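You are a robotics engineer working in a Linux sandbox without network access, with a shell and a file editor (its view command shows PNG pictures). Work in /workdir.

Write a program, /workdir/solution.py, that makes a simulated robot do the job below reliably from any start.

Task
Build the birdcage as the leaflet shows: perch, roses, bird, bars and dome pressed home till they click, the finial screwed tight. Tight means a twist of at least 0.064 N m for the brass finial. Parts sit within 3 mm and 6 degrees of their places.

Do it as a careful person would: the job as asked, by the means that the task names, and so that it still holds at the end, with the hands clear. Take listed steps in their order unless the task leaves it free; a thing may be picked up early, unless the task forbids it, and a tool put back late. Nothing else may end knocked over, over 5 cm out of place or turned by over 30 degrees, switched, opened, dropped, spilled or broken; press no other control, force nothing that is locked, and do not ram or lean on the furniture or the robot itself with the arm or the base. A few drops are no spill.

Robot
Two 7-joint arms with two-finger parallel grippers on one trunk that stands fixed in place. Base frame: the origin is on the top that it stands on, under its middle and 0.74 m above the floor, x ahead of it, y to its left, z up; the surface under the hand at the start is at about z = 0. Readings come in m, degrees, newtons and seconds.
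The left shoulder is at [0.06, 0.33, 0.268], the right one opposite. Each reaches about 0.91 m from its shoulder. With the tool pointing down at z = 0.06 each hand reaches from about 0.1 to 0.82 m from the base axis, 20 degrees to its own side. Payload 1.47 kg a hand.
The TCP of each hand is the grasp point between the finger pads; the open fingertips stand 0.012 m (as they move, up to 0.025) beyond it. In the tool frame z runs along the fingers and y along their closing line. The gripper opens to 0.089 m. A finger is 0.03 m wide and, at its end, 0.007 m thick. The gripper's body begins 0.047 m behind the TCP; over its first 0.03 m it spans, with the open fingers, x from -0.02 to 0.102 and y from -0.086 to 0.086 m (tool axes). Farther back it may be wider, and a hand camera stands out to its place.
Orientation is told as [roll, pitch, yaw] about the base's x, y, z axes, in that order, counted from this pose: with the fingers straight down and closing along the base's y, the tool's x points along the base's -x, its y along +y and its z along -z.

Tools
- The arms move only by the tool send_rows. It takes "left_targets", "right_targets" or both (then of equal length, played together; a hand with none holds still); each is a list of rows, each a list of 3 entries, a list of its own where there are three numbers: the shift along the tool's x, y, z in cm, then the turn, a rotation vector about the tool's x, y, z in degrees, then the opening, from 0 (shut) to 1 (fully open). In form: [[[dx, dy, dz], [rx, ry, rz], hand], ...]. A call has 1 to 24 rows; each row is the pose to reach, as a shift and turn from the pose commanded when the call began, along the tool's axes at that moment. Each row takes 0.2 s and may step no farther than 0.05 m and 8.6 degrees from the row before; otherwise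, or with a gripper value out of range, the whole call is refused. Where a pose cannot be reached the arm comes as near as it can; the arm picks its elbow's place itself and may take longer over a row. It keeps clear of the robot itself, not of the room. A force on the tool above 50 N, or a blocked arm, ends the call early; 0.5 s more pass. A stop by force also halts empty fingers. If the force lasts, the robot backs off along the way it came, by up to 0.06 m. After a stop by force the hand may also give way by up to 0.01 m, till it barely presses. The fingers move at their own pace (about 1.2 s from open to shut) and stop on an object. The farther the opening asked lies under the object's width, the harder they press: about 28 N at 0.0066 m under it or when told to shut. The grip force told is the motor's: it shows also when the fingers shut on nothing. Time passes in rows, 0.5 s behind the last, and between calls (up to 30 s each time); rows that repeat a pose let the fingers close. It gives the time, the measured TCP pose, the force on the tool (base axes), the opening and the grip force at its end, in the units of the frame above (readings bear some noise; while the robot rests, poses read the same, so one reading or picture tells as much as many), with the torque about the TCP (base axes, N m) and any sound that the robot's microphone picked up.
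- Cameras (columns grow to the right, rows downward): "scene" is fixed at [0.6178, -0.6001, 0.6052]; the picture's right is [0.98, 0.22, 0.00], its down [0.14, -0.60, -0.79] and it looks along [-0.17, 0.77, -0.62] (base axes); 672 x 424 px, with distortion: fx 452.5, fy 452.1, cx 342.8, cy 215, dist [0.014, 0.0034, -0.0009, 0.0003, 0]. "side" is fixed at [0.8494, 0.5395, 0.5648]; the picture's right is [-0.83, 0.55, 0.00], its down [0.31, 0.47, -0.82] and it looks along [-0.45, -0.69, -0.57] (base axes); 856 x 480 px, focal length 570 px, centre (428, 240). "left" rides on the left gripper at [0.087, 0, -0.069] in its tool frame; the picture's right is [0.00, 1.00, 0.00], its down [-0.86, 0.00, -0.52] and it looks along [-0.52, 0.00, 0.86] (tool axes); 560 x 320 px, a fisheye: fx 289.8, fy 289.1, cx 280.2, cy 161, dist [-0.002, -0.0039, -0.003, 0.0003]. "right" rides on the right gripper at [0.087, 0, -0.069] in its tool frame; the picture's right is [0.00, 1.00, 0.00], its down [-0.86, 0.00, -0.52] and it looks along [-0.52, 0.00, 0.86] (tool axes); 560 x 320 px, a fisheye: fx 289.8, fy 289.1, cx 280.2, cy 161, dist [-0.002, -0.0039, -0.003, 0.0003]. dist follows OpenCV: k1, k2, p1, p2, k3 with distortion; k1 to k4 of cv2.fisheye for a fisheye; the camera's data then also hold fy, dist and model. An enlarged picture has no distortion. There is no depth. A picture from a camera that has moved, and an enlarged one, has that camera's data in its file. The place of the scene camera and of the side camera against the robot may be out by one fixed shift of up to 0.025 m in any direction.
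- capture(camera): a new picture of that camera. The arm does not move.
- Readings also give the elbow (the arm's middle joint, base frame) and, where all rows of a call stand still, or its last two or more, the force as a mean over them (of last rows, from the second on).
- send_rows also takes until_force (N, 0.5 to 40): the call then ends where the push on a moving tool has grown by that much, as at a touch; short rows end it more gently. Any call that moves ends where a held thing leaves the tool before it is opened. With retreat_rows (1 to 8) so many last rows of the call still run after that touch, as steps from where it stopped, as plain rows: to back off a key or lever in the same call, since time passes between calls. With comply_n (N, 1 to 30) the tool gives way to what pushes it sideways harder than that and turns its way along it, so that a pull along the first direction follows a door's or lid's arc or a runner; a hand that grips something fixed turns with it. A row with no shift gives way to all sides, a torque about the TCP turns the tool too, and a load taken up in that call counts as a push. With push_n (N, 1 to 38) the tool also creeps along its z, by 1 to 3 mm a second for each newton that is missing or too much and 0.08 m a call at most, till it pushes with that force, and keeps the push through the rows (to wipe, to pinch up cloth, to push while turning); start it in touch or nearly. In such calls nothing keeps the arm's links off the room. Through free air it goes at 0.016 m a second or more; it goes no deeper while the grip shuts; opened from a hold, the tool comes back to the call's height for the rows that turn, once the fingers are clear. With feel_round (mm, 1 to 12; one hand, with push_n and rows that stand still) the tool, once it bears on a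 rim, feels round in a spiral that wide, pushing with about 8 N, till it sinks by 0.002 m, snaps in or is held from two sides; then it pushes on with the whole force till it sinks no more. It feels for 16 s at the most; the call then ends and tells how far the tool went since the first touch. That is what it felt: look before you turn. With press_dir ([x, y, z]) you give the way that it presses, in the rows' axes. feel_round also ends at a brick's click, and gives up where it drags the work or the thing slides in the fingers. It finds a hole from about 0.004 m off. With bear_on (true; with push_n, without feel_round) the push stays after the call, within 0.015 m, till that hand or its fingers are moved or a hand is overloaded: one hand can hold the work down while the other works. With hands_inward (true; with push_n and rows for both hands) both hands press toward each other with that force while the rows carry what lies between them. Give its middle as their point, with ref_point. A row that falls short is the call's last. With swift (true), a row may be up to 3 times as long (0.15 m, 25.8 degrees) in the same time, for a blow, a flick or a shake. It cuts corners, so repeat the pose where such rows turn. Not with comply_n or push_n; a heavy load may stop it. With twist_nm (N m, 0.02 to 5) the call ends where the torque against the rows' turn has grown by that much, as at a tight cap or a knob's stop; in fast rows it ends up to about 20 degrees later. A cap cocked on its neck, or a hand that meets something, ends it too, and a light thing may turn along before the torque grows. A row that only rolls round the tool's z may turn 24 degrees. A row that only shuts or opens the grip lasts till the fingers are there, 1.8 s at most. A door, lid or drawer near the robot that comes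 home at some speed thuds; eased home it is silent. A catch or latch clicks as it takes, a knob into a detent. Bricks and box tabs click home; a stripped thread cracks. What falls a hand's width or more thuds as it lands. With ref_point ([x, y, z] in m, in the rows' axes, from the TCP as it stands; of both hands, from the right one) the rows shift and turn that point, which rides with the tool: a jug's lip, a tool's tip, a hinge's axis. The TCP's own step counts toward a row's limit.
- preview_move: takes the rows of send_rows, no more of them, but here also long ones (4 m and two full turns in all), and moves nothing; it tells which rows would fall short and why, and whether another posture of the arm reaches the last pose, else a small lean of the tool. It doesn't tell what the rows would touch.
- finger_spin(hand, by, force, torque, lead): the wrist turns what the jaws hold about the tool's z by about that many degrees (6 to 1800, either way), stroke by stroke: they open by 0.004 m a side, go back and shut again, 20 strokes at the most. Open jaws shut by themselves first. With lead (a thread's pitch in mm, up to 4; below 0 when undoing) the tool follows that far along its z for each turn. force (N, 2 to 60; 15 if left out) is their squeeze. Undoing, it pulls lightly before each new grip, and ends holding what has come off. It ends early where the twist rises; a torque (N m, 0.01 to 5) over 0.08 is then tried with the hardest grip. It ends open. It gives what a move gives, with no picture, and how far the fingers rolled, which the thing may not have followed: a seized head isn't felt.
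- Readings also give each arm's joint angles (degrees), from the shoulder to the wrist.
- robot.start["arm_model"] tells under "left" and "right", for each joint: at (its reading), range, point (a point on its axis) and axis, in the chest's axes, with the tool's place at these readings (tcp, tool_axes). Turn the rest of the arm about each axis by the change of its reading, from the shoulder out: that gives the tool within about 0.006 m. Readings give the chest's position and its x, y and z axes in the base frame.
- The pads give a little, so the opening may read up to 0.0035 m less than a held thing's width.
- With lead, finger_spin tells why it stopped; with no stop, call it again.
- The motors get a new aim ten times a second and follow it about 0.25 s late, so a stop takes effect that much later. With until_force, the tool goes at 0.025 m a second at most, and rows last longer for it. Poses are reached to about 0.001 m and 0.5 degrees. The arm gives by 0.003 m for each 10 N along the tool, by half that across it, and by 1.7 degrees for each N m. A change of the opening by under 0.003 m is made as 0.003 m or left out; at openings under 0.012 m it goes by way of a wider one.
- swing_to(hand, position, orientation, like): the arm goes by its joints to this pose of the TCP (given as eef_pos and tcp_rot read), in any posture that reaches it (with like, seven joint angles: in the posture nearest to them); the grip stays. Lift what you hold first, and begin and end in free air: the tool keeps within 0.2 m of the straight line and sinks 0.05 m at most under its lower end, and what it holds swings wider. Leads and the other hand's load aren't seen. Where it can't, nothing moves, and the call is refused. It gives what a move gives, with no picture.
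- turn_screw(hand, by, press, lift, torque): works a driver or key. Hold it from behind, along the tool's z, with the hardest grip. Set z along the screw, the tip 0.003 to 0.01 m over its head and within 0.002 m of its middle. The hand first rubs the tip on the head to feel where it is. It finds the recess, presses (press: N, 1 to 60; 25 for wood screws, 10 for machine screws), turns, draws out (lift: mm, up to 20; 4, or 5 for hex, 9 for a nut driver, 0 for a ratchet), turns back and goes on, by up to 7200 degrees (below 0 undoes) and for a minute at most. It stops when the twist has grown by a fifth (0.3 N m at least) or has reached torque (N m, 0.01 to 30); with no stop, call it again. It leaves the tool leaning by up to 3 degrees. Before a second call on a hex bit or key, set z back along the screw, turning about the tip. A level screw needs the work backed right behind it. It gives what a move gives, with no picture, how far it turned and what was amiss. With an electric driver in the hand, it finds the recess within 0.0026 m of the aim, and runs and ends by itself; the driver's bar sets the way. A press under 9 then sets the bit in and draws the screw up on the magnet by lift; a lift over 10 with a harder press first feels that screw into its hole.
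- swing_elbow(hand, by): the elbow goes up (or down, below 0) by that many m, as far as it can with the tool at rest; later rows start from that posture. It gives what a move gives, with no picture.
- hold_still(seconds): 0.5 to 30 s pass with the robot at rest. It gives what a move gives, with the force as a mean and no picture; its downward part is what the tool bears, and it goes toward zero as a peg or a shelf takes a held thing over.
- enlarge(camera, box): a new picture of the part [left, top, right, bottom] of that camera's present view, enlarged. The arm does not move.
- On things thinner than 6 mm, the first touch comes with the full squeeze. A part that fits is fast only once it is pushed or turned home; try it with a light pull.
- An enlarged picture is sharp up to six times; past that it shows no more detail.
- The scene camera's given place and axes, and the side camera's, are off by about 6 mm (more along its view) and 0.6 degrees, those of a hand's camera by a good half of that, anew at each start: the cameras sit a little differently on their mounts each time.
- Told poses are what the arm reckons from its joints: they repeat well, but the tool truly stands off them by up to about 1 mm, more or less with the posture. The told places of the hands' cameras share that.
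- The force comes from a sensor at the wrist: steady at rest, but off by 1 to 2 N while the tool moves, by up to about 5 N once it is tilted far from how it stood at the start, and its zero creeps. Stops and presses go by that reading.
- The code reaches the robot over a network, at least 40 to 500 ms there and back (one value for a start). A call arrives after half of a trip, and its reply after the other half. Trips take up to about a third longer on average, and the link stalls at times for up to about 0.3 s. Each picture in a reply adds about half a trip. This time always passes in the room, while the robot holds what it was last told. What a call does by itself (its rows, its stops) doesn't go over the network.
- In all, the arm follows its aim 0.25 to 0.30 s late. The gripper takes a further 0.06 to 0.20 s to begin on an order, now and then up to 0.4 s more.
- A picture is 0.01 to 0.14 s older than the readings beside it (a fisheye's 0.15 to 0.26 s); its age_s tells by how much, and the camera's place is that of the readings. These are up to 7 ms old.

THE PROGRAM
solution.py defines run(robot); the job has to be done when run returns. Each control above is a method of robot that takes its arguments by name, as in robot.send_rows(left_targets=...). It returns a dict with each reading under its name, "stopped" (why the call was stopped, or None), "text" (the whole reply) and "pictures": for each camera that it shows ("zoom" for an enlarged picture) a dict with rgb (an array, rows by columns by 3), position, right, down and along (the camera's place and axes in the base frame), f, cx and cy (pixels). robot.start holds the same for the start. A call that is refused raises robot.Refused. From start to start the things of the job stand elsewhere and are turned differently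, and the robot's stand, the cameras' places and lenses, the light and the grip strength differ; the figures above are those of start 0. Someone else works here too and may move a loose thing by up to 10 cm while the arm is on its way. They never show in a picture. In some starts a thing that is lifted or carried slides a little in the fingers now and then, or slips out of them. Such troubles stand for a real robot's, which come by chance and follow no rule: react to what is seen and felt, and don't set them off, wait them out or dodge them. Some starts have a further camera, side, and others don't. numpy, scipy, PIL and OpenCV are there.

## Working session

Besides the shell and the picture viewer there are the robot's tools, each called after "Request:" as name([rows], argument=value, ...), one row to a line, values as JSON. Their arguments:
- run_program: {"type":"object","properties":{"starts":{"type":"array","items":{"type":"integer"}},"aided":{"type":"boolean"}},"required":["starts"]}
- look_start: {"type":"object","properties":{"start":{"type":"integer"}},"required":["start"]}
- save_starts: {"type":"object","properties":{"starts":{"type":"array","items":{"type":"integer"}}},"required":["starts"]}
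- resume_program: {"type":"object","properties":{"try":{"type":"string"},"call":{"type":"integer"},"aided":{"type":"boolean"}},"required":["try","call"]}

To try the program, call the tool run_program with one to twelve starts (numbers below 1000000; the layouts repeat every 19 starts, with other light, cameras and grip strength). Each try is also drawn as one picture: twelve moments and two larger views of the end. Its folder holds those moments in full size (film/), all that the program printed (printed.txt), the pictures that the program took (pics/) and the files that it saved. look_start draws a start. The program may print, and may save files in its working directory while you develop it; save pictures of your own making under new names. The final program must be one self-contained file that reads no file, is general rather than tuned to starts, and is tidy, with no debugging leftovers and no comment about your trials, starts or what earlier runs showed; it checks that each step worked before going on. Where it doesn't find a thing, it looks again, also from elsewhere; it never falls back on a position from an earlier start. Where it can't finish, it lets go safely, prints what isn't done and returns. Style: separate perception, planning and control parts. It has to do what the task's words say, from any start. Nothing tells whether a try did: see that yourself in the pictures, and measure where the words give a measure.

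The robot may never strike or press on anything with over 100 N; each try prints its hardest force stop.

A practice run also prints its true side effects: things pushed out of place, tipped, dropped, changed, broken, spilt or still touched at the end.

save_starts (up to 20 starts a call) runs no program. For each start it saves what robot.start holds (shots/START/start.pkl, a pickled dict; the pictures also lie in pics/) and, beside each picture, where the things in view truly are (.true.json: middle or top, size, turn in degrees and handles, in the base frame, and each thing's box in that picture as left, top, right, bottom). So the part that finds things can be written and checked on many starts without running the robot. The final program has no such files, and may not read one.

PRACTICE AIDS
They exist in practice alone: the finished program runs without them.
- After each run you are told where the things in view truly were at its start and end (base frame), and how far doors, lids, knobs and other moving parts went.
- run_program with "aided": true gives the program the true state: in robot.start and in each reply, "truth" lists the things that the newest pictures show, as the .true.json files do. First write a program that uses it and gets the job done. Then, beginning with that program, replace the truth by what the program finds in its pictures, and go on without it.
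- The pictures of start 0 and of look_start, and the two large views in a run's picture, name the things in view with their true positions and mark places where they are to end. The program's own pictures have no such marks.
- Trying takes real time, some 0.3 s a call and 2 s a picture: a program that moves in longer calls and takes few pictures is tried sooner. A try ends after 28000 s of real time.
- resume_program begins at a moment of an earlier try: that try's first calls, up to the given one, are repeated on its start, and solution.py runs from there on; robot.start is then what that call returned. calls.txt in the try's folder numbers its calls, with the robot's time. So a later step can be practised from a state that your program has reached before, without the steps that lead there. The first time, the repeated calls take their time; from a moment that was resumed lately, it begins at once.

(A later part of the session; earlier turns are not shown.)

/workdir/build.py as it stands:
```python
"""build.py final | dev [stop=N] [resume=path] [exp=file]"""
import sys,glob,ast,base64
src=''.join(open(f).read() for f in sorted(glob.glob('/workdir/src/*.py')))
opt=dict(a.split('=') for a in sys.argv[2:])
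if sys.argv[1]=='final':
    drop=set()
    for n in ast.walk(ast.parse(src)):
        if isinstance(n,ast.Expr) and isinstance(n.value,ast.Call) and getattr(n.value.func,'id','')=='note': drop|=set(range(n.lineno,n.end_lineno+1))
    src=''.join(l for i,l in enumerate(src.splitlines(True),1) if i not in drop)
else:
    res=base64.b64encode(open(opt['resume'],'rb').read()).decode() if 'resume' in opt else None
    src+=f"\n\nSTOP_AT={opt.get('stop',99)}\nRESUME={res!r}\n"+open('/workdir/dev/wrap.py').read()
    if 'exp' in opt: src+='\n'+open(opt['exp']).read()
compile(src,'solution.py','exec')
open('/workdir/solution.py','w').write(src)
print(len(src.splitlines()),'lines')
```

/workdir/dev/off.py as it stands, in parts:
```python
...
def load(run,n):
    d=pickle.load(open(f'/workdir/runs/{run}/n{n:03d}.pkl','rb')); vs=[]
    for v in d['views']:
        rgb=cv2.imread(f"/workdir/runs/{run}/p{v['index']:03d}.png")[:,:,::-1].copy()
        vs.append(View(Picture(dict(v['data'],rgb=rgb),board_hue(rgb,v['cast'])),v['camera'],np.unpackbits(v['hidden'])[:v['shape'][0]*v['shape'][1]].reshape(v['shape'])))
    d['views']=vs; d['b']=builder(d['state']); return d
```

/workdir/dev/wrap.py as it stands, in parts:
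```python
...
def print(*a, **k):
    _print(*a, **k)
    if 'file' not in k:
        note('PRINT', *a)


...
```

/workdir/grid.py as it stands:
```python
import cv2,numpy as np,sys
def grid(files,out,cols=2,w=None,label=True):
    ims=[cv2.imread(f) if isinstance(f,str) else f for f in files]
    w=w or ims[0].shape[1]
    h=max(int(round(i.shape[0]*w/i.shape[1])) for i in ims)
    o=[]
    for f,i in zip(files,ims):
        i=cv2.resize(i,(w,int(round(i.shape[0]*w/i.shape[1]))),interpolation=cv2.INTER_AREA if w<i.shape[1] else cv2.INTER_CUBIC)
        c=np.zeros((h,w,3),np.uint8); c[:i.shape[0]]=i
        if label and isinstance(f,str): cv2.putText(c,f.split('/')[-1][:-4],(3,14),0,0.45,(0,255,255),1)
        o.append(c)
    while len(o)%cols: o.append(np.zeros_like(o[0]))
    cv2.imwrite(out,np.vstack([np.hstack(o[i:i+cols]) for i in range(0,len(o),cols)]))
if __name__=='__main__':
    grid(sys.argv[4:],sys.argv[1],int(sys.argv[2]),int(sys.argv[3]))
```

View /workdir/v/b192.png

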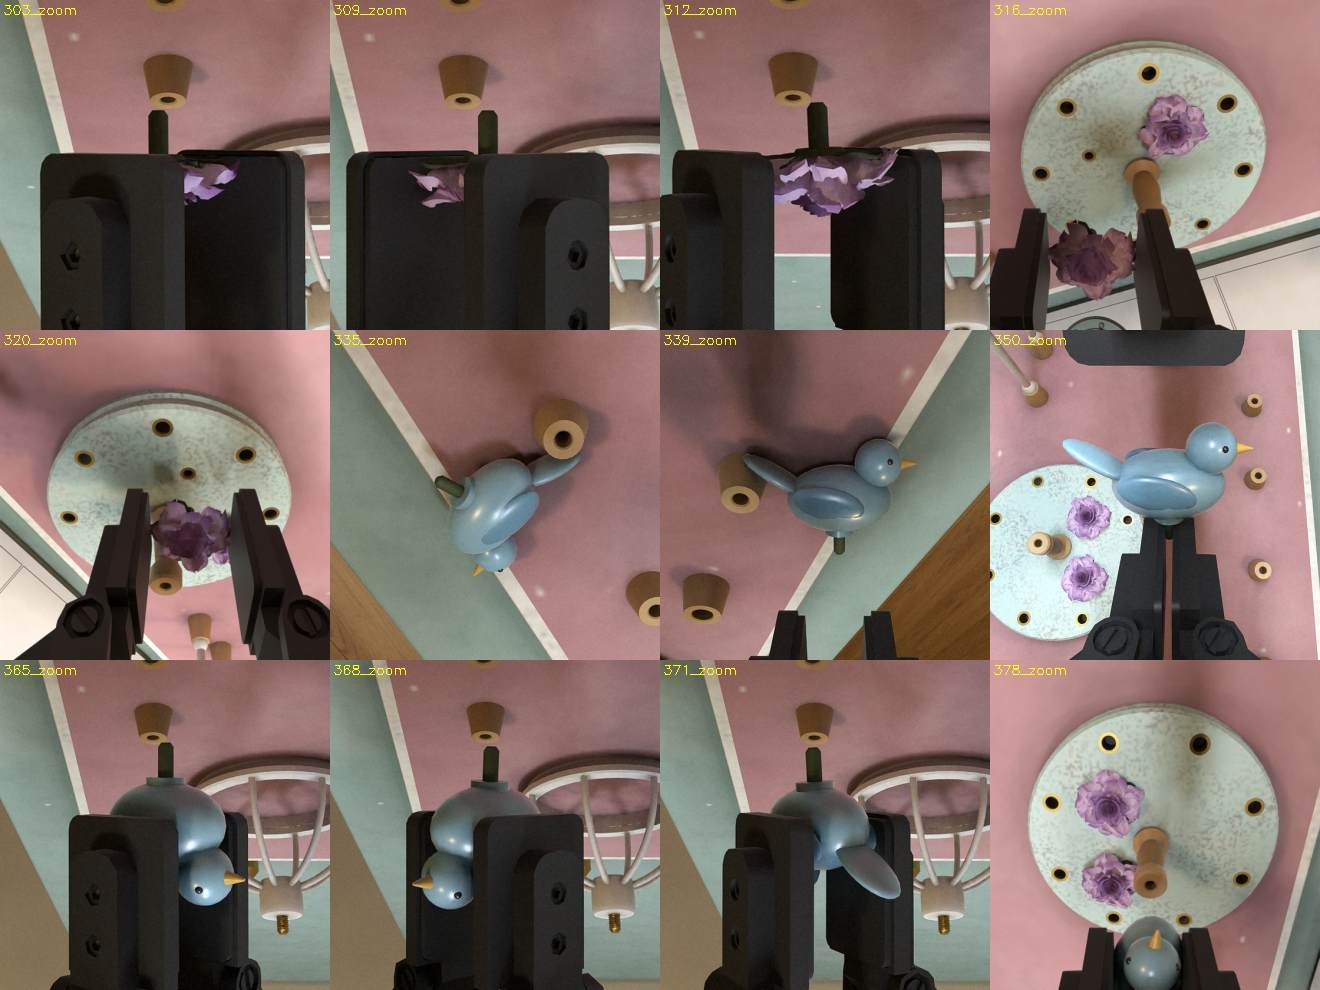

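```bash
cd /workdir && cat src/c_vision.py; sed -n 175,203p src/d_finding.py; grep -n "^BIRD" -A10 src/b_shapes.py; grep -n "def refit_cage" -B22 -A22 src/d_finding.py
```

```text
# ======================================================================================================
# Perception, part 1: pictures, and fitting the outline of a shape to the edges in them
# ======================================================================================================

DIRECTIONS = 12       # edge directions told apart when searching
CLEAR_EDGE = 2.0      # change of colour per pixel from which on an edge counts in full
COLOURS = (           # log(red / green) and log(blue / green), less those of the pink board
    ('pink', 0, 0), ('pink', 0.09, -0.01), ('mint', -0.35, -0.08), ('mint', -0.33, -0.03), ('white', -0.22, -0.05),
    ('white', -0.13, -0.09), ('white', -0.275, -0.02), ('blue', -0.44, 0.09), ('mauve', -0.07, 0.22), ('mauve', 0.1, 0.14),
    ('mauve', 0.1, 0.35), ('green', -0.33, -0.52), ('wood', -0.07, -0.28), ('wood', 0.04, -0.38), ('brass', 0, -0.8))
PALE = 'white', 'mint'     # what an overexposed pixel may be


def hues(rgb):
    logs = np.log(cv2.GaussianBlur(rgb.astype(np.float32), (0, 0), 0.8) + 4)
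    return logs[..., ::2] - logs[..., 1:2]


def board_hue(rgb, expected=None):
    """The hue of the pink board in a picture, which stands for the cast of the camera and the light.

    With none expected, the board has to fill a good part of the picture.
    """
    seen = hues(rgb)[::3, ::3].reshape(-1, 2)
    if expected is None:
        expected = np.median(seen[seen.sum(1) > np.percentile(seen.sum(1), 70)], axis=0)
    pinkish = np.all(np.abs(seen - expected - (0.03, -0.02)) < (0.17, 0.14), axis=1)
    return np.median(seen[pinkish], axis=0) if pinkish.mean() > 0.08 else expected


class Picture:
    """The colours and the edges of one picture, and the lens that took it."""

    def __init__(self, data, cast):
        lab = cv2.cvtColor(data['rgb'].astype(np.float32) / 255, cv2.COLOR_RGB2Lab)
        self.size = np.array(lab.shape[1::-1])
        self.focal = np.array([data['f'], data.get('fy', data['f'])])
        self.centre = np.array([data['cx'], data['cy']])
        self.fisheye = np.array(data['dist']) if data.get('model') == 'fisheye' else None
        self.smooth = cv2.GaussianBlur(lab * np.float32([1, 2, 2]), (0, 0), 0.9)
        red, blue = np.moveaxis(hues(data['rgb']) - np.float32(cast), 2, 0)
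        self._colours = np.uint8(np.argmin([(red - colour[1]) ** 2 + (blue - colour[2]) ** 2 for colour in COLOURS], axis=0))
        self._overexposed = (data['rgb'][..., 1] > 248) & (self._colours != [colour[0] for colour in COLOURS].index('blue'))
        self._edges = {}

    def coloured(self, names):
        return np.array([colour[0] in names.split() for colour in COLOURS])[self._colours] | self._overexposed & (names in PALE)

    def bent(self, angle):
        return angle * np.polyval(np.r_[self.fisheye[::-1], 1], angle ** 2)

    def project(self, points):
        if self.fisheye is None:
            flat = points[:, :2] / np.maximum(points[:, 2:], MM)
        else:
            across = np.maximum(np.hypot(points[:, 0], points[:, 1]), 1e-9)
            flat = points[:, :2] * (self.bent(np.minimum(np.arctan2(across, points[:, 2]), 1.4)) / across)[:, None]
        return flat * self.focal + self.centre

    def rays(self, pixels):
        flat = (pixels - self.centre) / self.focal
        if self.fisheye is not None:
            angle = seen = np.maximum(np.linalg.norm(flat, axis=1), 1e-9)
            for _ in range(4):
                angle = angle + seen - self.bent(angle)
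            flat = flat * (np.tan(angle) / seen)[:, None]
        return np.column_stack([flat, np.ones(len(flat))])

    def contains(self, pixels, margin=2):
        return np.all((pixels >= margin) & (pixels < self.size - margin - 1), axis=-1)

    def edges(self, cell):
        """For each direction, how clear (0 to 255) an edge across it lies in each cell of so many pixels."""
        if cell not in self._edges:
            dx, dy = (cv2.Sobel(self.smooth, -1, *order, scale=1 / 8) for order in ((1, 0), (0, 1)))
            xx, xy, yy = (cv2.blur((a * b).sum(2), (3, 3)) for a, b in ((dx, dx), (dx, dy), (dy, dy)))
            strength = np.sqrt(np.abs(xx + yy)) + 1e-6
            cosine, sine = (xx - yy) / strength ** 2, 2 * xy / strength ** 2
            maps = []
            for angle in np.arange(DIRECTIONS) * 2 * np.pi / DIRECTIONS:
                agrees = np.clip(3 * (cosine * np.float32(np.cos(angle)) + sine * np.float32(np.sin(angle))) - 1.6, 0, 1)
                clear = agrees * strength ** 2 / (strength ** 2 + CLEAR_EDGE ** 2)
                maps.append(np.uint8(255 * cv2.blur(clear, (cell | 1, cell | 1))[::cell, ::cell] + 0.5))
            self._edges[cell] = np.array(maps)
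        return self._edges[cell]


@dataclass
class View:
    """A picture, the pose of its camera, and a mask of what stands in front of the things looked for."""
    picture: Picture
    camera: np.ndarray
    hidden: np.ndarray

    def project(self, points):
        return self.picture.project(carry(inverse(self.camera), np.atleast_2d(points)))

    def pixel_size(self, point):
        return np.linalg.norm(point - self.camera[:3, 3]) / self.picture.focal[0]

    def shows(self, pixels):
        return self.picture.contains(pixels) & (looked_up(self.hidden, pixels) == 0)

    def ray(self, pixel):
        return unit(self.camera[:3, :3] @ self.picture.rays(pixel[None])[0])

    def relative_to(self, frame):
        return replace(self, camera=inverse(frame) @ self.camera)

    def silhouette(self, solids, place, depth=np.inf):
        mask = np.zeros(self.hidden.shape, np.uint8)
        for solid in solids:
            local = carry(inverse(self.camera) @ place, solid)
            local = local[(local[:, 2] > 5 * MM) & (np.linalg.norm(local, axis=1) < depth)]
            if len(local) > 2:
                hull = cv2.convexHull(np.clip(self.picture.project(local), -9000, 9000).astype(np.float32))
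                cv2.fillConvexPoly(mask, np.round(hull * 16).astype(np.int32), 1, shift=4)
        return mask

    def behind(self, solids, place, margin=1.5 * MM, depth=np.inf):
        """This view, with these solids, as far as they are nearer than depth, added to what hides."""
        width = 2 * int(margin / self.pixel_size(place[:3, 3]) + 1.5) + 1
        return replace(self, hidden=self.hidden | cv2.dilate(self.silhouette(solids, place, depth), np.ones((width, width))))


def looked_up(image, pixels):
    columns, rows = np.moveaxis(np.clip(np.round(pixels).astype(int), 0, np.array(image.shape[1::-1]) - 1), -1, 0)
    return image[rows, columns]


def sampled(image, pixels):
    return cv2.remap(image, pixels.astype(np.float32), None, cv2.INTER_LINEAR, borderMode=cv2.BORDER_REPLICATE)


def along_polygon(points, pixels, spacing):
    """Evenly spaced places on a closed polygon: their points in space, their pixels and their normals."""
    sides = np.roll(pixels, -1, 0) - pixels
    lengths = np.linalg.norm(sides, axis=1) + 1e-9
    ends = np.cumsum(lengths)
    places = np.arange(spacing / 2, ends[-1], spacing)
    side = np.searchsorted(ends, places)
    share = (1 - (ends[side] - places) / lengths[side])[:, None]
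    return (points[side] + share * (np.roll(points, -1, 0) - points)[side], pixels[side] + share * sides[side],
            sides[side, ::-1] * (1, -1) / lengths[side, None])


def border(solids, local, view, spacing):
    """The curve round the silhouette of solids that have this pose in the camera's frame."""
    covered, borders = np.zeros(view.hidden.shape, np.uint8), []
    for solid in solids:
        pixels = np.clip(view.picture.project(carry(local, solid)), -2000, 2000)
        hull = cv2.convexHull(pixels.astype(np.float32), returnPoints=False)[:, 0]
        cv2.fillConvexPoly(covered, np.round(pixels[hull] * 16).astype(np.int32), 1, shift=4)
        borders.append(along_polygon(solid[hull], pixels[hull], spacing))
    return chosen(joined(borders), lambda _, pixels, normals: looked_up(covered, pixels + 2 * normals) == 0)


def outline(shape, place, view):
    """The visible curves of a shape, each as points in its own frame, their pixels and their normals."""
    local = inverse(view.camera) @ place
    spacing = max(2.0, 0.5 * MM / view.pixel_size(carry(place, shape.middle)))
    curves = []
    for centre, radii in shape.rings:
        if inverse(local)[2, 3] > centre[2]:
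            circles = [circle(radius, 0, 48 if radius < 20 * MM else 128) + centre for radius in radii]
            curves.append(joined([along_polygon(points, view.picture.project(carry(local, points)), spacing)
                                  for points in circles]))
    if not (curves and shape.known_by_rings):
        curves.append(border(shape.solids, local, view, spacing))
    return [chosen(curve, lambda points, pixels, _: view.shows(pixels) & shape.outlined(points)) for curve in curves]


def joined(curves):
    return tuple(map(np.vstack, zip(*curves)))


def chosen(curve, test):
    keep = test(*curve)
    return tuple(column[keep] for column in curve)


def best_shift(view, pixels, normals, reach, pixel_size):
    """The shift in the picture, up to reach, that lays most of an outline on edges, and how much it lays."""
    cell = int(np.clip(0.6 * MM / pixel_size, 1, 4))
    maps = view.picture.edges(cell)
    every = max(1, len(pixels) // 200)
    steps = np.arange(-int(reach / pixel_size / cell + 1), int(reach / pixel_size / cell + 1) + 1)
    direction = np.round(np.arctan2(normals[::every, 1], normals[::every, 0]) / np.pi * DIRECTIONS).astype(int)
    cells = np.round(pixels[::every] / cell).astype(int)
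    columns = np.clip(cells[:, 0, None, None] + steps[None, None, :], 0, maps.shape[2] - 1)
    rows = np.clip(cells[:, 1, None, None] + steps[None, :, None], 0, maps.shape[1] - 1)
    scores = maps[direction[:, None, None] % DIRECTIONS, rows, columns].mean(0) / 255
    row, column = np.unravel_index(np.argmax(scores), scores.shape)
    return steps[[column, row]] * cell, scores[row, column]


def nearest_edges(view, pixels, normals, reach):
    """How far along each normal the clearest near edge lies (pixels), and how clear it is (0 to 1)."""
    steps = np.arange(-int(2 * reach) - 3, int(2 * reach) + 4) / 2
    across = pixels[:, None] + steps[:, None] * normals[:, None]
    sideways = (normals[:, ::-1] * (1, -1))[:, None]
    left, middle, right = (sampled(view.picture.smooth, across + side * sideways) for side in (-1.5, 0, 1.5))
    profile = (left + middle + right) / 3
    change = np.linalg.norm(profile[:, 2:] - profile[:, :-2], axis=2)
    askew = np.linalg.norm(left - right, axis=2)[:, 1:-1] / 3
    inner = change[:, 1:-1]
    peaks = (inner >= change[:, :-2]) & (inner > change[:, 2:])
    worth = np.maximum(inner - askew[:, 1:-1], 0) * peaks
    best = np.argmax(np.sqrt(worth) * np.exp(-0.5 * (steps[2:-2] / reach) ** 2), axis=1)
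    index = np.arange(len(best))
    before, peak, after = (change[index, best + step] for step in range(3))
    offset = steps[2:-2][best] + np.clip(0.25 * (after - before) / np.maximum(2 * peak - before - after, 1e-6), -0.5, 0.5)
    worth = worth[index, best]
    return offset, worth ** 2 / (worth ** 2 + CLEAR_EDGE ** 2)


def spread(shift, tilt):
    """How far a pose may be off: shifts in mm and turns in degrees, each one number or one per axis."""
    return np.r_[np.broadcast_to(shift, 3) * MM, np.radians(np.broadcast_to(tilt, 3))]


FIXED = spread(1e-3, 1e-3)


@dataclass
class Fit:
    place: np.ndarray
    score: float                  # the share of the visible outline that lies on edges
    camera_error: np.ndarray      # a correction that all the cameras share, in their own axes


def fit(shape, guess, views, leeway, reach=4 * MM, pivot=None, camera_leeway=FIXED):
    """The pose near the guess at which the shape's outline lies best on the edges of all the views."""
    pivot = carry(guess, shape.middle) if pivot is None else pivot
    scale = np.r_[leeway, camera_leeway]
    free = np.flatnonzero(scale > np.r_[FIXED, FIXED])
    state = np.zeros(12)

    def placed(state):
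        values = state * scale
        return twisted(guess, values[:6], pivot), twisted(np.eye(4), values[6:], ORIGIN)

    def misses(state, matches):
        place, error = placed(state)
        return np.concatenate([
            ((view.picture.project(carry(inverse(view.camera @ error) @ place, points)) - pixels) * normals).sum(1) / noise
            for view, points, pixels, normals, _, noise in matches])

    def matched(stage):
        place, error = placed(state)
        for view in views:
            seen, size = replace(view, camera=view.camera @ error), view.pixel_size(pivot)
            curves = outline(shape, place, seen)
            for points, pixels, normals in curves if stage == 'by curve' else [joined(curves)]:
                if len(points) < 10:
                    continue
                if stage in ('as a whole', 'by curve'):
                    shift, _ = best_shift(seen, pixels, normals, reach if stage == 'as a whole' else 2.5 * MM, size)
                    yield view, points, pixels + shift, normals, np.ones(len(points)), max(MM / size, 2)
                else:
                    width = max(stage / size, 1.5)
                    offsets, clear = nearest_edges(seen, pixels, normals, width)
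                    yield view, points, pixels + offsets[:, None] * normals, normals, clear, width / 2

    for stage in ['as a whole', 'by curve' if shape.known_by_rings else 1.5 * MM, MM, 0.7 * MM, 0.5 * MM, 0.35 * MM]:
        matches = list(matched(stage))
        if not matches:
            return Fit(guess, 0.0, np.eye(4))
        clear = np.concatenate([match[4] for match in matches])
        for step in range(3):
            miss = misses(state, matches)
            if step == 0:
                slopes = np.column_stack([misses(state + 1e-3 * np.eye(12)[i], matches) - miss for i in free]) / 1e-3
            weights = 0.2 * clear / (1 if step == 0 and isinstance(stage, str) else 1 + miss ** 2) ** 2
            state[free] -= np.linalg.solve(slopes.T @ (slopes * weights[:, None]) + np.eye(len(free)),
                                           slopes.T @ (weights * miss) + state[free])
    on_edges = clear * (np.abs(misses(state, matches)) < 2)
    place, error = placed(state)
    return Fit(place, on_edges.mean(), error)


def fit_round(shape, guess, views, leeway, reach):
    """A fit from several turns about the shape's axis: a few degrees lay one edge of a thin rib on its other edge."""
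    return max((fit(shape, guess @ pose(turn(Z, angle)), views, leeway, reach) for angle in range(-20, 21, 4)),
               key=lambda result: result.score)
    kept = []
    for thing in sorted(things, key=lambda thing: -thing.score):
        if thing.score > SEEN and not any(same(thing, other) for other in kept):
            kept.append(thing)
    return kept


def fit_swung(shape, guess, views, **options):
    """A fit, in the tool's frame, of a thing that may have swung round the line between the pads."""
    def fitted(angle):
        swung = twisted(guess, np.r_[ORIGIN, np.radians(angle) * Y], 20 * MM * Z)
        return fit(shape, swung, views, spread((3, 1.5, 3), (4, 6, 4)), 8 * MM, **options)

    first = fitted(0)
    best = max(map(fitted, (8, -8, 16, -16, 24, -24, 32, -32)), key=lambda fit: fit.score) if first.score < 0.7 else first
    return best if best.score > first.score + 0.05 else first


def fit_held(load, views):
    """Fits a thing in the fingers to views from all round it: first as a whole, then by the peg that has to enter."""
    shape, peg = load.kind.shape, -load.kind.peg / 2 * Z
    foot = shape.partly(lambda points: points[:, 2] < 0.5 * MM)
    first = fit_swung(foot if load.kind is rose else shape, load.place, views, camera_leeway=spread(1, 0.1))
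    if load.kind is finial:
        return first
    views = [replace(view, camera=view.camera @ first.camera_error) for view in views]
    return fit(foot, first.place, views, spread(1, 0.3), 1.5 * MM, carry(first.place, peg), spread(0.3, 0.01))


87:BIRD = Shape([lathe((-9, 1.1), (-7.9, 1.9), (0, 1.9)), lathe((0, 5), (3, 5)),
88-              ellipsoid((0, 0, 12.2), (17.4, 10.8, 11)), ellipsoid((-12.3, 0, 24.2), (7.45, 7.45, 7.45)),
89-              rod((-18, 0, 24.2), (-24.7, 0, 24.2), 2, 0.2), ellipsoid((20, 0, 20), (11.9, 5.9, 2.2), -32)]
90-             + [ellipsoid((3.4, side * 8.3, 14.5), (11.5, 3, 5.2), -14) for side in (-1, 1)])
91-BAR = Shape([lathe((-10, 2), (-9, 2.95), (0, 2.95)), lathe((0, 5), (3.7, 5), (6.5, 3.2)), lathe((6.5, 3), (88, 3)),
92-             lathe((88, 3), (93, 6), (99.3, 6), (100, 5.3)), lathe((100, 2.95), (107, 2.95), (110, 1.5))])
93-RING = Shape(annulus(43, 61, 0, 9), [((0, 0, 9), 43.3), ((0, 0, 9), 60.5)]
94-             + [(hole + (0, 0, 9), 3.4) for hole in BAR_HOLES], True)
95-OVERTURNED = pose(turn(X, 180), 2 * RING.middle)      # the ring in its own room, with its other face up
96-RIB = [(45 * np.cos(angle), 0, 3.3 + 45 * np.sin(angle)) for angle in np.radians(np.linspace(0, 78, 7))]
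97-DOME = Shape(annulus(40, 42.8, -7, 0) + annulus(40, 48, 0, 3.2)
488-    def find_again(self, thing, view):
489-        """Looks for a loose thing round its place in a close view, and tells whether it is there."""
490-        found = self.find(thing.kind, [view], area_round(thing.middle, 0.03), 1, self.things(thing), [thing.place], 0.6)
491-        if found:
492-            thing.place, thing.score = found[0].place, found[0].score
493-        return bool(found) or self.refit(thing, [view], 0.6)      # a hand's shadow can take a thing's colour away
494-
495-    def refit(self, thing, views, enough=0.3):
496-        """Sets a loose thing's place by close views, and tells whether the last of them bears that out."""
497-        views = [self.screened(view, thing.kind, thing.middle, self.things(thing)) for view in views]
498-        if thing.kind is rose:
499-            found = self.lying_rose(thing.middle[:2], views[-3:])
500-            there = found.score > enough and rose_marks(views[-1], thing.middle) is not None
501-            thing.place = self.unsunk(rose, found.place) if there else thing.place
502-            return there
503-        shape = thing.kind.shape
504-        place = fit(telling(thing.kind), thing.place, views[-3:], leeway_of(thing.kind, thing.place), 5 * MM).place
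505-        result = fit(shape, place, views[-1:], spread((1, 1, 0.1), 0.1), 2 * MM)
506-        if result.score > enough:
507-            thing.place = self.unsunk(thing.kind, result.place)
508-        return result.score > enough
509-
510:    def refit_cage(self, views, host):
511-        """Sets the plinth's place by close views of a host, and tells whether they bear that out."""
512-        place = self.plinth.place
513-        top = carry(place, host.cloud)[:, 2].max()
514-        for thing in self.things():
515-            if np.linalg.norm(thing.middle - self.plinth.middle) < 0.2 and thing.cloud[:, 2].max() > top + 3 * MM:
516-                views = [view.behind(thing.kind.shape.solids, thing.place) for view in views]
517-        result = fit_round(host, place, views, spread((4, 4, 1), (0.2, 0.2, 4)), 8 * MM)
518-        note('sight', result.score, twist_to(place, result.place) / spread(1, 1), views=views, shape=host, place=result.place)
519-        if result.score > 0.5:
520-            self.plinth.place = result.place
521-        return result.score > 0.5
```

```bash
cd /workdir && python3 build.py dev stop=4
```

```text
2500 lines
```

Request:
run_program(starts=[192], aided=true)

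```text
start 192: the program ran to its end; ended at 439 s after 282 calls; force stops 0; side effects: none; picture: runs/058_start192/film.png
truly, at the start (base frame, m): green cage ring middle [0.475, -0.205, 0.024], turned 90.0 degrees; turned perch middle [0.531, -0.114, 0.019], turned 160.0 degrees; china bluebird middle [0.553, -0.008, 0.021], turned -157.0 degrees; mauve paper rose middle [0.563, 0.181, 0.022], turned -148.0 degrees; mauve paper rose middle [0.525, 0.116, 0.026], turned 90.0 degrees; cage bar middle [0.345, -0.125, 0.076], turned 90.0 degrees; cage bar middle [0.345, -0.17, 0.076], turned 90.0 degrees; cage bar middle [0.345, -0.215, 0.076], turned 90.0 degrees; cage bar middle [0.345, -0.26, 0.076], turned 90.0 degrees; cage bar middle [0.345, 0.125, 0.076], turned 90.0 degrees; cage bar middle [0.345, 0.17, 0.076], turned 90.0 degrees; cage bar middle [0.345, 0.215, 0.076], turned 90.0 degrees; cage bar middle [0.345, 0.26, 0.076], turned 90.0 degrees; wire dome middle [0.46, 0.205, 0.05], turned 90.0 degrees; brass finial middle [0.464, 0.351, 0.014], turned -95.0 degrees; green cage plinth middle [0.38, 0.0, 0.02], turned 90.0 degrees
truly, at the end (base frame, m): green cage ring middle [0.475, -0.205, 0.024], turned 90.0 degrees; turned perch middle [0.38, 0.001, 0.043], turned -170.0 degrees; china bluebird middle [0.379, 0.004, 0.079], turned 97.0 degrees; mauve paper rose middle [0.4, -0.02, 0.03], turned 156.0 degrees; mauve paper rose middle [0.4, 0.022, 0.03], turned 171.0 degrees; cage bar middle [0.345, -0.125, 0.076], turned 90.0 degrees; cage bar middle [0.345, -0.17, 0.076], turned 90.0 degrees; cage bar middle [0.345, -0.215, 0.076], turned 90.0 degrees; cage bar middle [0.345, -0.26, 0.076], turned 90.0 degrees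; cage bar middle [0.345, 0.125, 0.076], turned 90.0 degrees; cage bar middle [0.345, 0.17, 0.076], turned 90.0 degrees; cage bar middle [0.345, 0.215, 0.076], turned 90.0 degrees; cage bar middle [0.345, 0.26, 0.076], turned 90.0 degrees; wire dome middle [0.46, 0.205, 0.05], turned 90.0 degrees; brass finial middle [0.464, 0.351, 0.014], turned -95.0 degrees; green cage plinth middle [0.38, 0.001, 0.02], turned 91.0 degrees
built 4 time 439 cpu 54 MB 495
```

```bash
cd /workdir && W=200 ./L 058_start192 200 | tail -50; ls runs/058_start192/n0*.jpg | tail -8
```

```text
 200 314.6 48 gauge rose 0.969788 [ 0.2402 -0.5192 0.2923 0.737 -0.3557 -0.2238] [0.0087 0.0001 0.0167 0. 0. 0. ] [017]
 208 326.0 49 sight 0.98188853 [ 0.2142 -0.2665 -0.0203 -0.1265 -0.0971 -0.0821] [018]
 208 326.0 49 ready
 210 330.8 49 peck [0. 0. 0.] 6.476 [-0.1 0. -0.2] [0.1 0.01 2.52]
 211 331.8 49 press [0. 0.4 0.3] [ 0. 0. -1.1 0. 0. 0. ]
 212 332.7 49 press [0. 0.6 2.4] [ 0.2 -0.1 -1.2 -0.09 0.04 0. ]
 213 333.7 49 press [0.1 0. 4.1] [ 0.1 0. -1.4 -0.13 -0.05 -0. ]
 214 334.7 49 press [-0.1 0.2 4.3] [ 0.1 0.1 -1.4 -0.13 -0.05 -0. ]
 215 335.7 49 send_rows None ['heard: snap'] 
 215 335.7 49 press [0.1 0.1 6. ] [ 0.2 0.2 -2. -0.1 0.26 0. ]
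 216 336.7 49 pressed True [-0.0033 0.6113 0.524 ]
 218 339.3 49 step 3
 224 351.6 50 inspect bird True 0.5285 [ 0.5533 -0.009 0.0236] [-0.34 0.8676 -0.3628] [019]
 224 351.6 50 pick right 12 False [ 0.5619 -0.0274 0.0505] [ 0.2044 -0.3084 -0.929 ] 0.0158
 228 360.1 50 inspect bird True 0.5285 [ 0.5536 -0.0082 0.0235] [-0.3469 0.8721 -0.3452] [020]
 232 366.7 50 grasp 0 0.004 24.9 [ 0.4 0.3 -0.6]
 232 366.7 51 withdrawal [-8.88 13.14 42.11] 0
 240 377.1 51 handover 0.8350281 [ 0.78 -0.09 2.29 0.57 0.24 0.33] [021]
 244 383.5 51 grasp 0 0.022 28.1 [-0.1 0.7 0.5]
 258 407.1 52 gauge bird 0.9615822 [-0.7 0.05 -0.39 -0.24 0.07 1.9 ] [ 0.0172 -0.0065 0.0453 0. 0.0001 0. ] [022]
 265 417.6 54 sight 0.98944753 [-0.0877 0.8334 0.4947 0.0259 -0.1724 0.3013] [023]
 265 417.6 54 ready
 267 422.5 54 peck [0. 0. 0.] 5.947 [-0.3 0.1 0.2] [ 0.24 -0.21 3.05]
 268 423.5 54 press [-0.2 0.1 -0.3] [ 0. 0.1 -1.2 0. 0. 0. ]
 269 424.4 54 press [-0.2 0.2 -0.2] [-0.2 0.1 -2.3 -0. 0.1 0. ]
 270 425.4 54 press [-0.2 0. 0. ] [-0.5 -0.1 -3.1 -0. 0.1 0. ]
 271 426.6 54 press [-0.1 0.3 2.1] [-0.4 -0.2 -3.3 -0. 0.1 0. ]
 272 427.6 54 press [-1.7 0.3 4.6] [-0.3 -0.4 -3.5 0.2 0.01 0. ]
 273 428.6 54 press [-1.4 -0.3 5.5] [-0.2 0. -3.9 0.1 -0.1 -0. ]
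 274 429.6 54 press [-1.2 -0.2 5.7] [ 0. 0.1 -3.9 -0.1 -0. -0.1]
 275 430.6 54 press [ 0.2 -0.4 6.6] [-0.3 0.2 -4. -0.2 -0.11 -0. ]
 276 431.6 54 press [-0.1 0.1 8.4] [-0.2 0.2 -4.1 -0.19 -0.21 -0. ]
 277 432.6 54 press [-0.8 0.6 10.3] [-0.2 0.1 -4.2 -0.2 -0.11 -0. ]
 278 433.6 54 press [-0.7 0.4 11.4] [-0.2 0.2 -4.3 -0.39 -0.21 0. ]
 279 434.6 54 send_rows None ['heard: snap'] 
 279 434.6 54 press [ 0.1 -1. 11.4] [-0.2 0.3 -5.1 -0.1 0.1 0.4]
 280 436.2 54 pressed True [-0.06 0.29 -2.05]
 282 438.9 54 step 4
 282 438.9 54 PRINT built 4 time 439 cpu 54 MB 495
runs/058_start192/n016_inspect.jpg
runs/058_start192/n017_gauge.jpg
runs/058_start192/n018_sight.jpg
runs/058_start192/n019_inspect.jpg
runs/058_start192/n020_inspect.jpg
runs/058_start192/n021_handover.jpg
runs/058_start192/n022_gauge.jpg
runs/058_start192/n023_sight.jpg
```

```bash
cd /workdir && R=runs/058_start192; python3 grid.py v/b192.png 1 1300 $R/n021_handover.jpg $R/n022_gauge.jpg $R/n023_sight.jpg; cat dev/redo.py | head -40; python3 - <<'E'
import pickle
for n in (21,22,23):
    d=pickle.load(open(f'/workdir/runs/058_start192/n0{n}.pkl','rb'))
    for t in d['truth'].values():
        if 'bird' in t['name'] or 'plinth' in t['name'] or 'perch' in t['name']: print(n,t)
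E
```

```text
import re
b=d['b']; placed=[t.kind for t in s.built+[h.load for h in b.hands if h.load]]
s.read_fixtures(load(run,int(re.search(r'survey \[(\d+)\]',open(f'/workdir/runs/{run}/log.txt').read()).group(1)))['views'])
s.read_things(d['views'],{k:k.count-placed.count(k) for k,_ in STEPS},Thing(*STEPS[len(s.built)]))
print(a,[(t.kind.name,round(float(t.score),2),(t.middle/MM).round().tolist()) for t in s.loose if t.kind is not stand])
21 {'name': 'turned perch', 'centre': [0.38, 0.001, 0.043], 'size': [0.018, 0.018, 0.051], 'yaw': -170.0, 'tilt': 0, 'foot_top_z': [0.017, 0.068]}
21 {'name': 'china bluebird', 'centre': [0.457, 0.011, 0.177], 'size': [0.055, 0.022, 0.04], 'yaw': -180.0, 'tilt': 45, 'foot_top_z': [0.155, 0.199]}
22 {'name': 'turned perch', 'centre': [0.38, 0.001, 0.043], 'size': [0.018, 0.018, 0.051], 'yaw': -170.0, 'tilt': 0, 'foot_top_z': [0.017, 0.068]}
22 {'name': 'china bluebird', 'centre': [0.521, 0.006, 0.105], 'size': [0.055, 0.022, 0.04], 'yaw': -122.0, 'tilt': 24, 'foot_top_z': [0.075, 0.136]}
23 {'name': 'turned perch', 'centre': [0.38, 0.001, 0.043], 'size': [0.018, 0.018, 0.051], 'yaw': -170.0, 'tilt': 0, 'foot_top_z': [0.017, 0.068]}
23 {'name': 'china bluebird', 'centre': [0.38, 0.003, 0.115], 'size': [0.055, 0.022, 0.04], 'yaw': 96.0, 'tilt': 1, 'foot_top_z': [0.095, 0.136]}
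23 {'name': 'green cage plinth', 'centre': [0.38, 0.001, 0.02], 'size': [0.126, 0.126, 0.017], 'yaw': 90.0, 'tilt': 0, 'foot_top_z': [0.011, 0.028]}
```

View /workdir/v/b192.png

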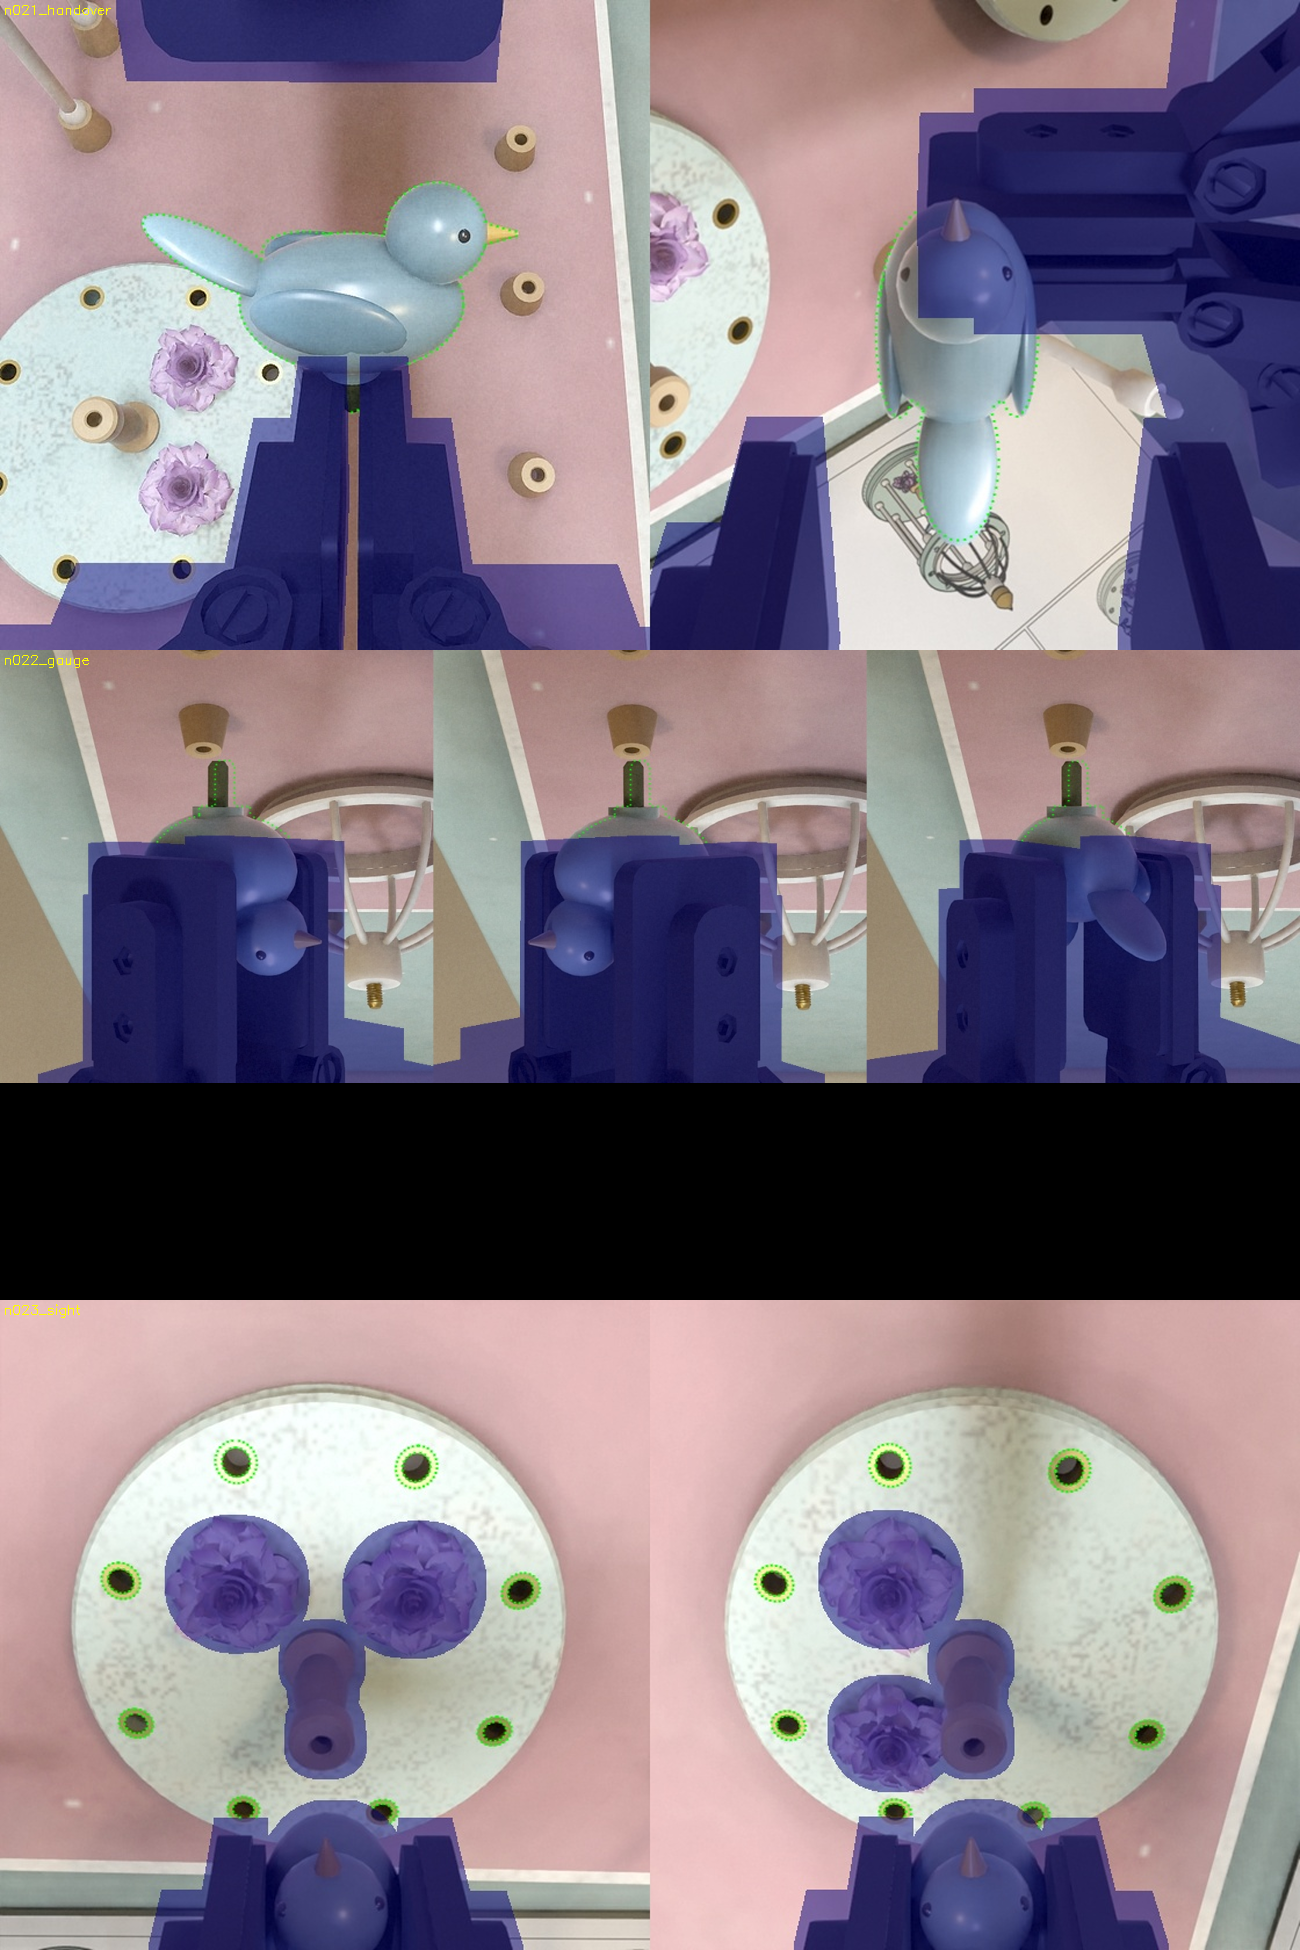

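```bash
cd /workdir && grep -n "def gripper_boxes" -B6 -A28 src/b_shapes.py; cat dev/t66.py | head -30; grep -n "def load" -A22 dev/off.py; echo; grep -l "gauge bird" runs/*/log.txt | wc -l
```

```text
163-def fingertips(opening):
164-    """How far the fingertips stand beyond the tool's centre point; the fingers swing on 55 mm links."""
165-    return np.sqrt(0.055 ** 2 - (opening / 2 - 0.0089) ** 2) - 0.03
166-
167-
168-@functools.lru_cache(maxsize=None)
169:def gripper_boxes(opening):
170-    """The lowest and highest corners of boxes, in the tool's frame, that together hold the gripper."""
171-    tip, pad = fingertips(opening) / MM, opening / 2 / MM
172-    knuckle, knuckle_height = (np.interp(opening, (0, 0.03, FULL_OPENING), at) for at in ((55, 69, 89), (-25, -34, -54)))
173-    side = [((-16, pad, tip - 42), (16, pad + 6.5, tip)), ((-10, pad, tip - 50), (10, pad + 13.5, tip - 9)),
174-            ((-16, pad, -80), (16, pad + 30, tip - 42)), ((-17, pad, -95), (17, knuckle, knuckle_height))]
175-    other_side = [((low[0], -high[1], low[2]), (high[0], -low[1], high[2])) for low, high in side]
176-    body = [((-24, -54, -80), (32, 54, -45)), ((-41, -54, -190), (41, 54, -80)), ((-59, -19, -123), (-30, 19, -79)),
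177-            ((30, -16, -130), (80, 16, -85)), ((74, -16, -105), (112, 16, -64))]
178-    return np.array(side + other_side + body) * MM
179-
180-
181-@functools.lru_cache(maxsize=None)
182-def gripper_solids(opening):
183-    return [block(low, high, 6 * MM) for low, high in gripper_boxes(opening)]
exec(open("/workdir/dev/off.py").read())
import re
for f in sorted(glob.glob('/workdir/runs/0[345]*_start*/log.txt')):
    L=open(f,errors='ignore').read().splitlines()
    for i,l in enumerate(L):
        m=re.search(r' handover .*\[(\d+)\]$',l)
        if not m: continue
        nxt=L[i+1:i+8]; g=[x for x in nxt if re.search(r' grasp 0\.0[23]',x)]
        if not g: continue
        try: st=pickle.load(open(f[:-7]+f'n{m[1]}.pkl','rb'))['state']
        except Exception as e: print(f,e); continue
        T={h:tool_of(st['readings'],h) for h in ('left','right')}
        gi=[h for h,(d,_,load,_) in zip(('left','right'),st['hands']) if load][0]; ta='left' if gi=='right' else 'right'
        a=angle_between(T[gi][:3,1],T[ta][:3,1]); 
        push=[np.array(re.search(r'\[(.*)\]',x)[1].split(),float) for x in g]
        print(f.split('/')[3],'closing axes',round(min(a,180-a)),'z axes',round(angle_between(T[gi][:3,2],T[ta][:3,2])),'lateral',[round(float(p@T[ta][:3,1]),1) for p in push],'axial',[round(float(p@T[ta][:3,2]),1) for p in push],'CRACK' if any('crack' in x for x in nxt) else '')
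11:def load(run,n):
12-    d=pickle.load(open(f'/workdir/runs/{run}/n{n:03d}.pkl','rb')); vs=[]
13-    for v in d['views']:
14-        rgb=cv2.imread(f"/workdir/runs/{run}/p{v['index']:03d}.png")[:,:,::-1].copy()
15-        vs.append(View(Picture(dict(v['data'],rgb=rgb),board_hue(rgb,v['cast'])),v['camera'],np.unpackbits(v['hidden'])[:v['shape'][0]*v['shape'][1]].reshape(v['shape'])))
16-    d['views']=vs; d['b']=builder(d['state']); return d

85
```

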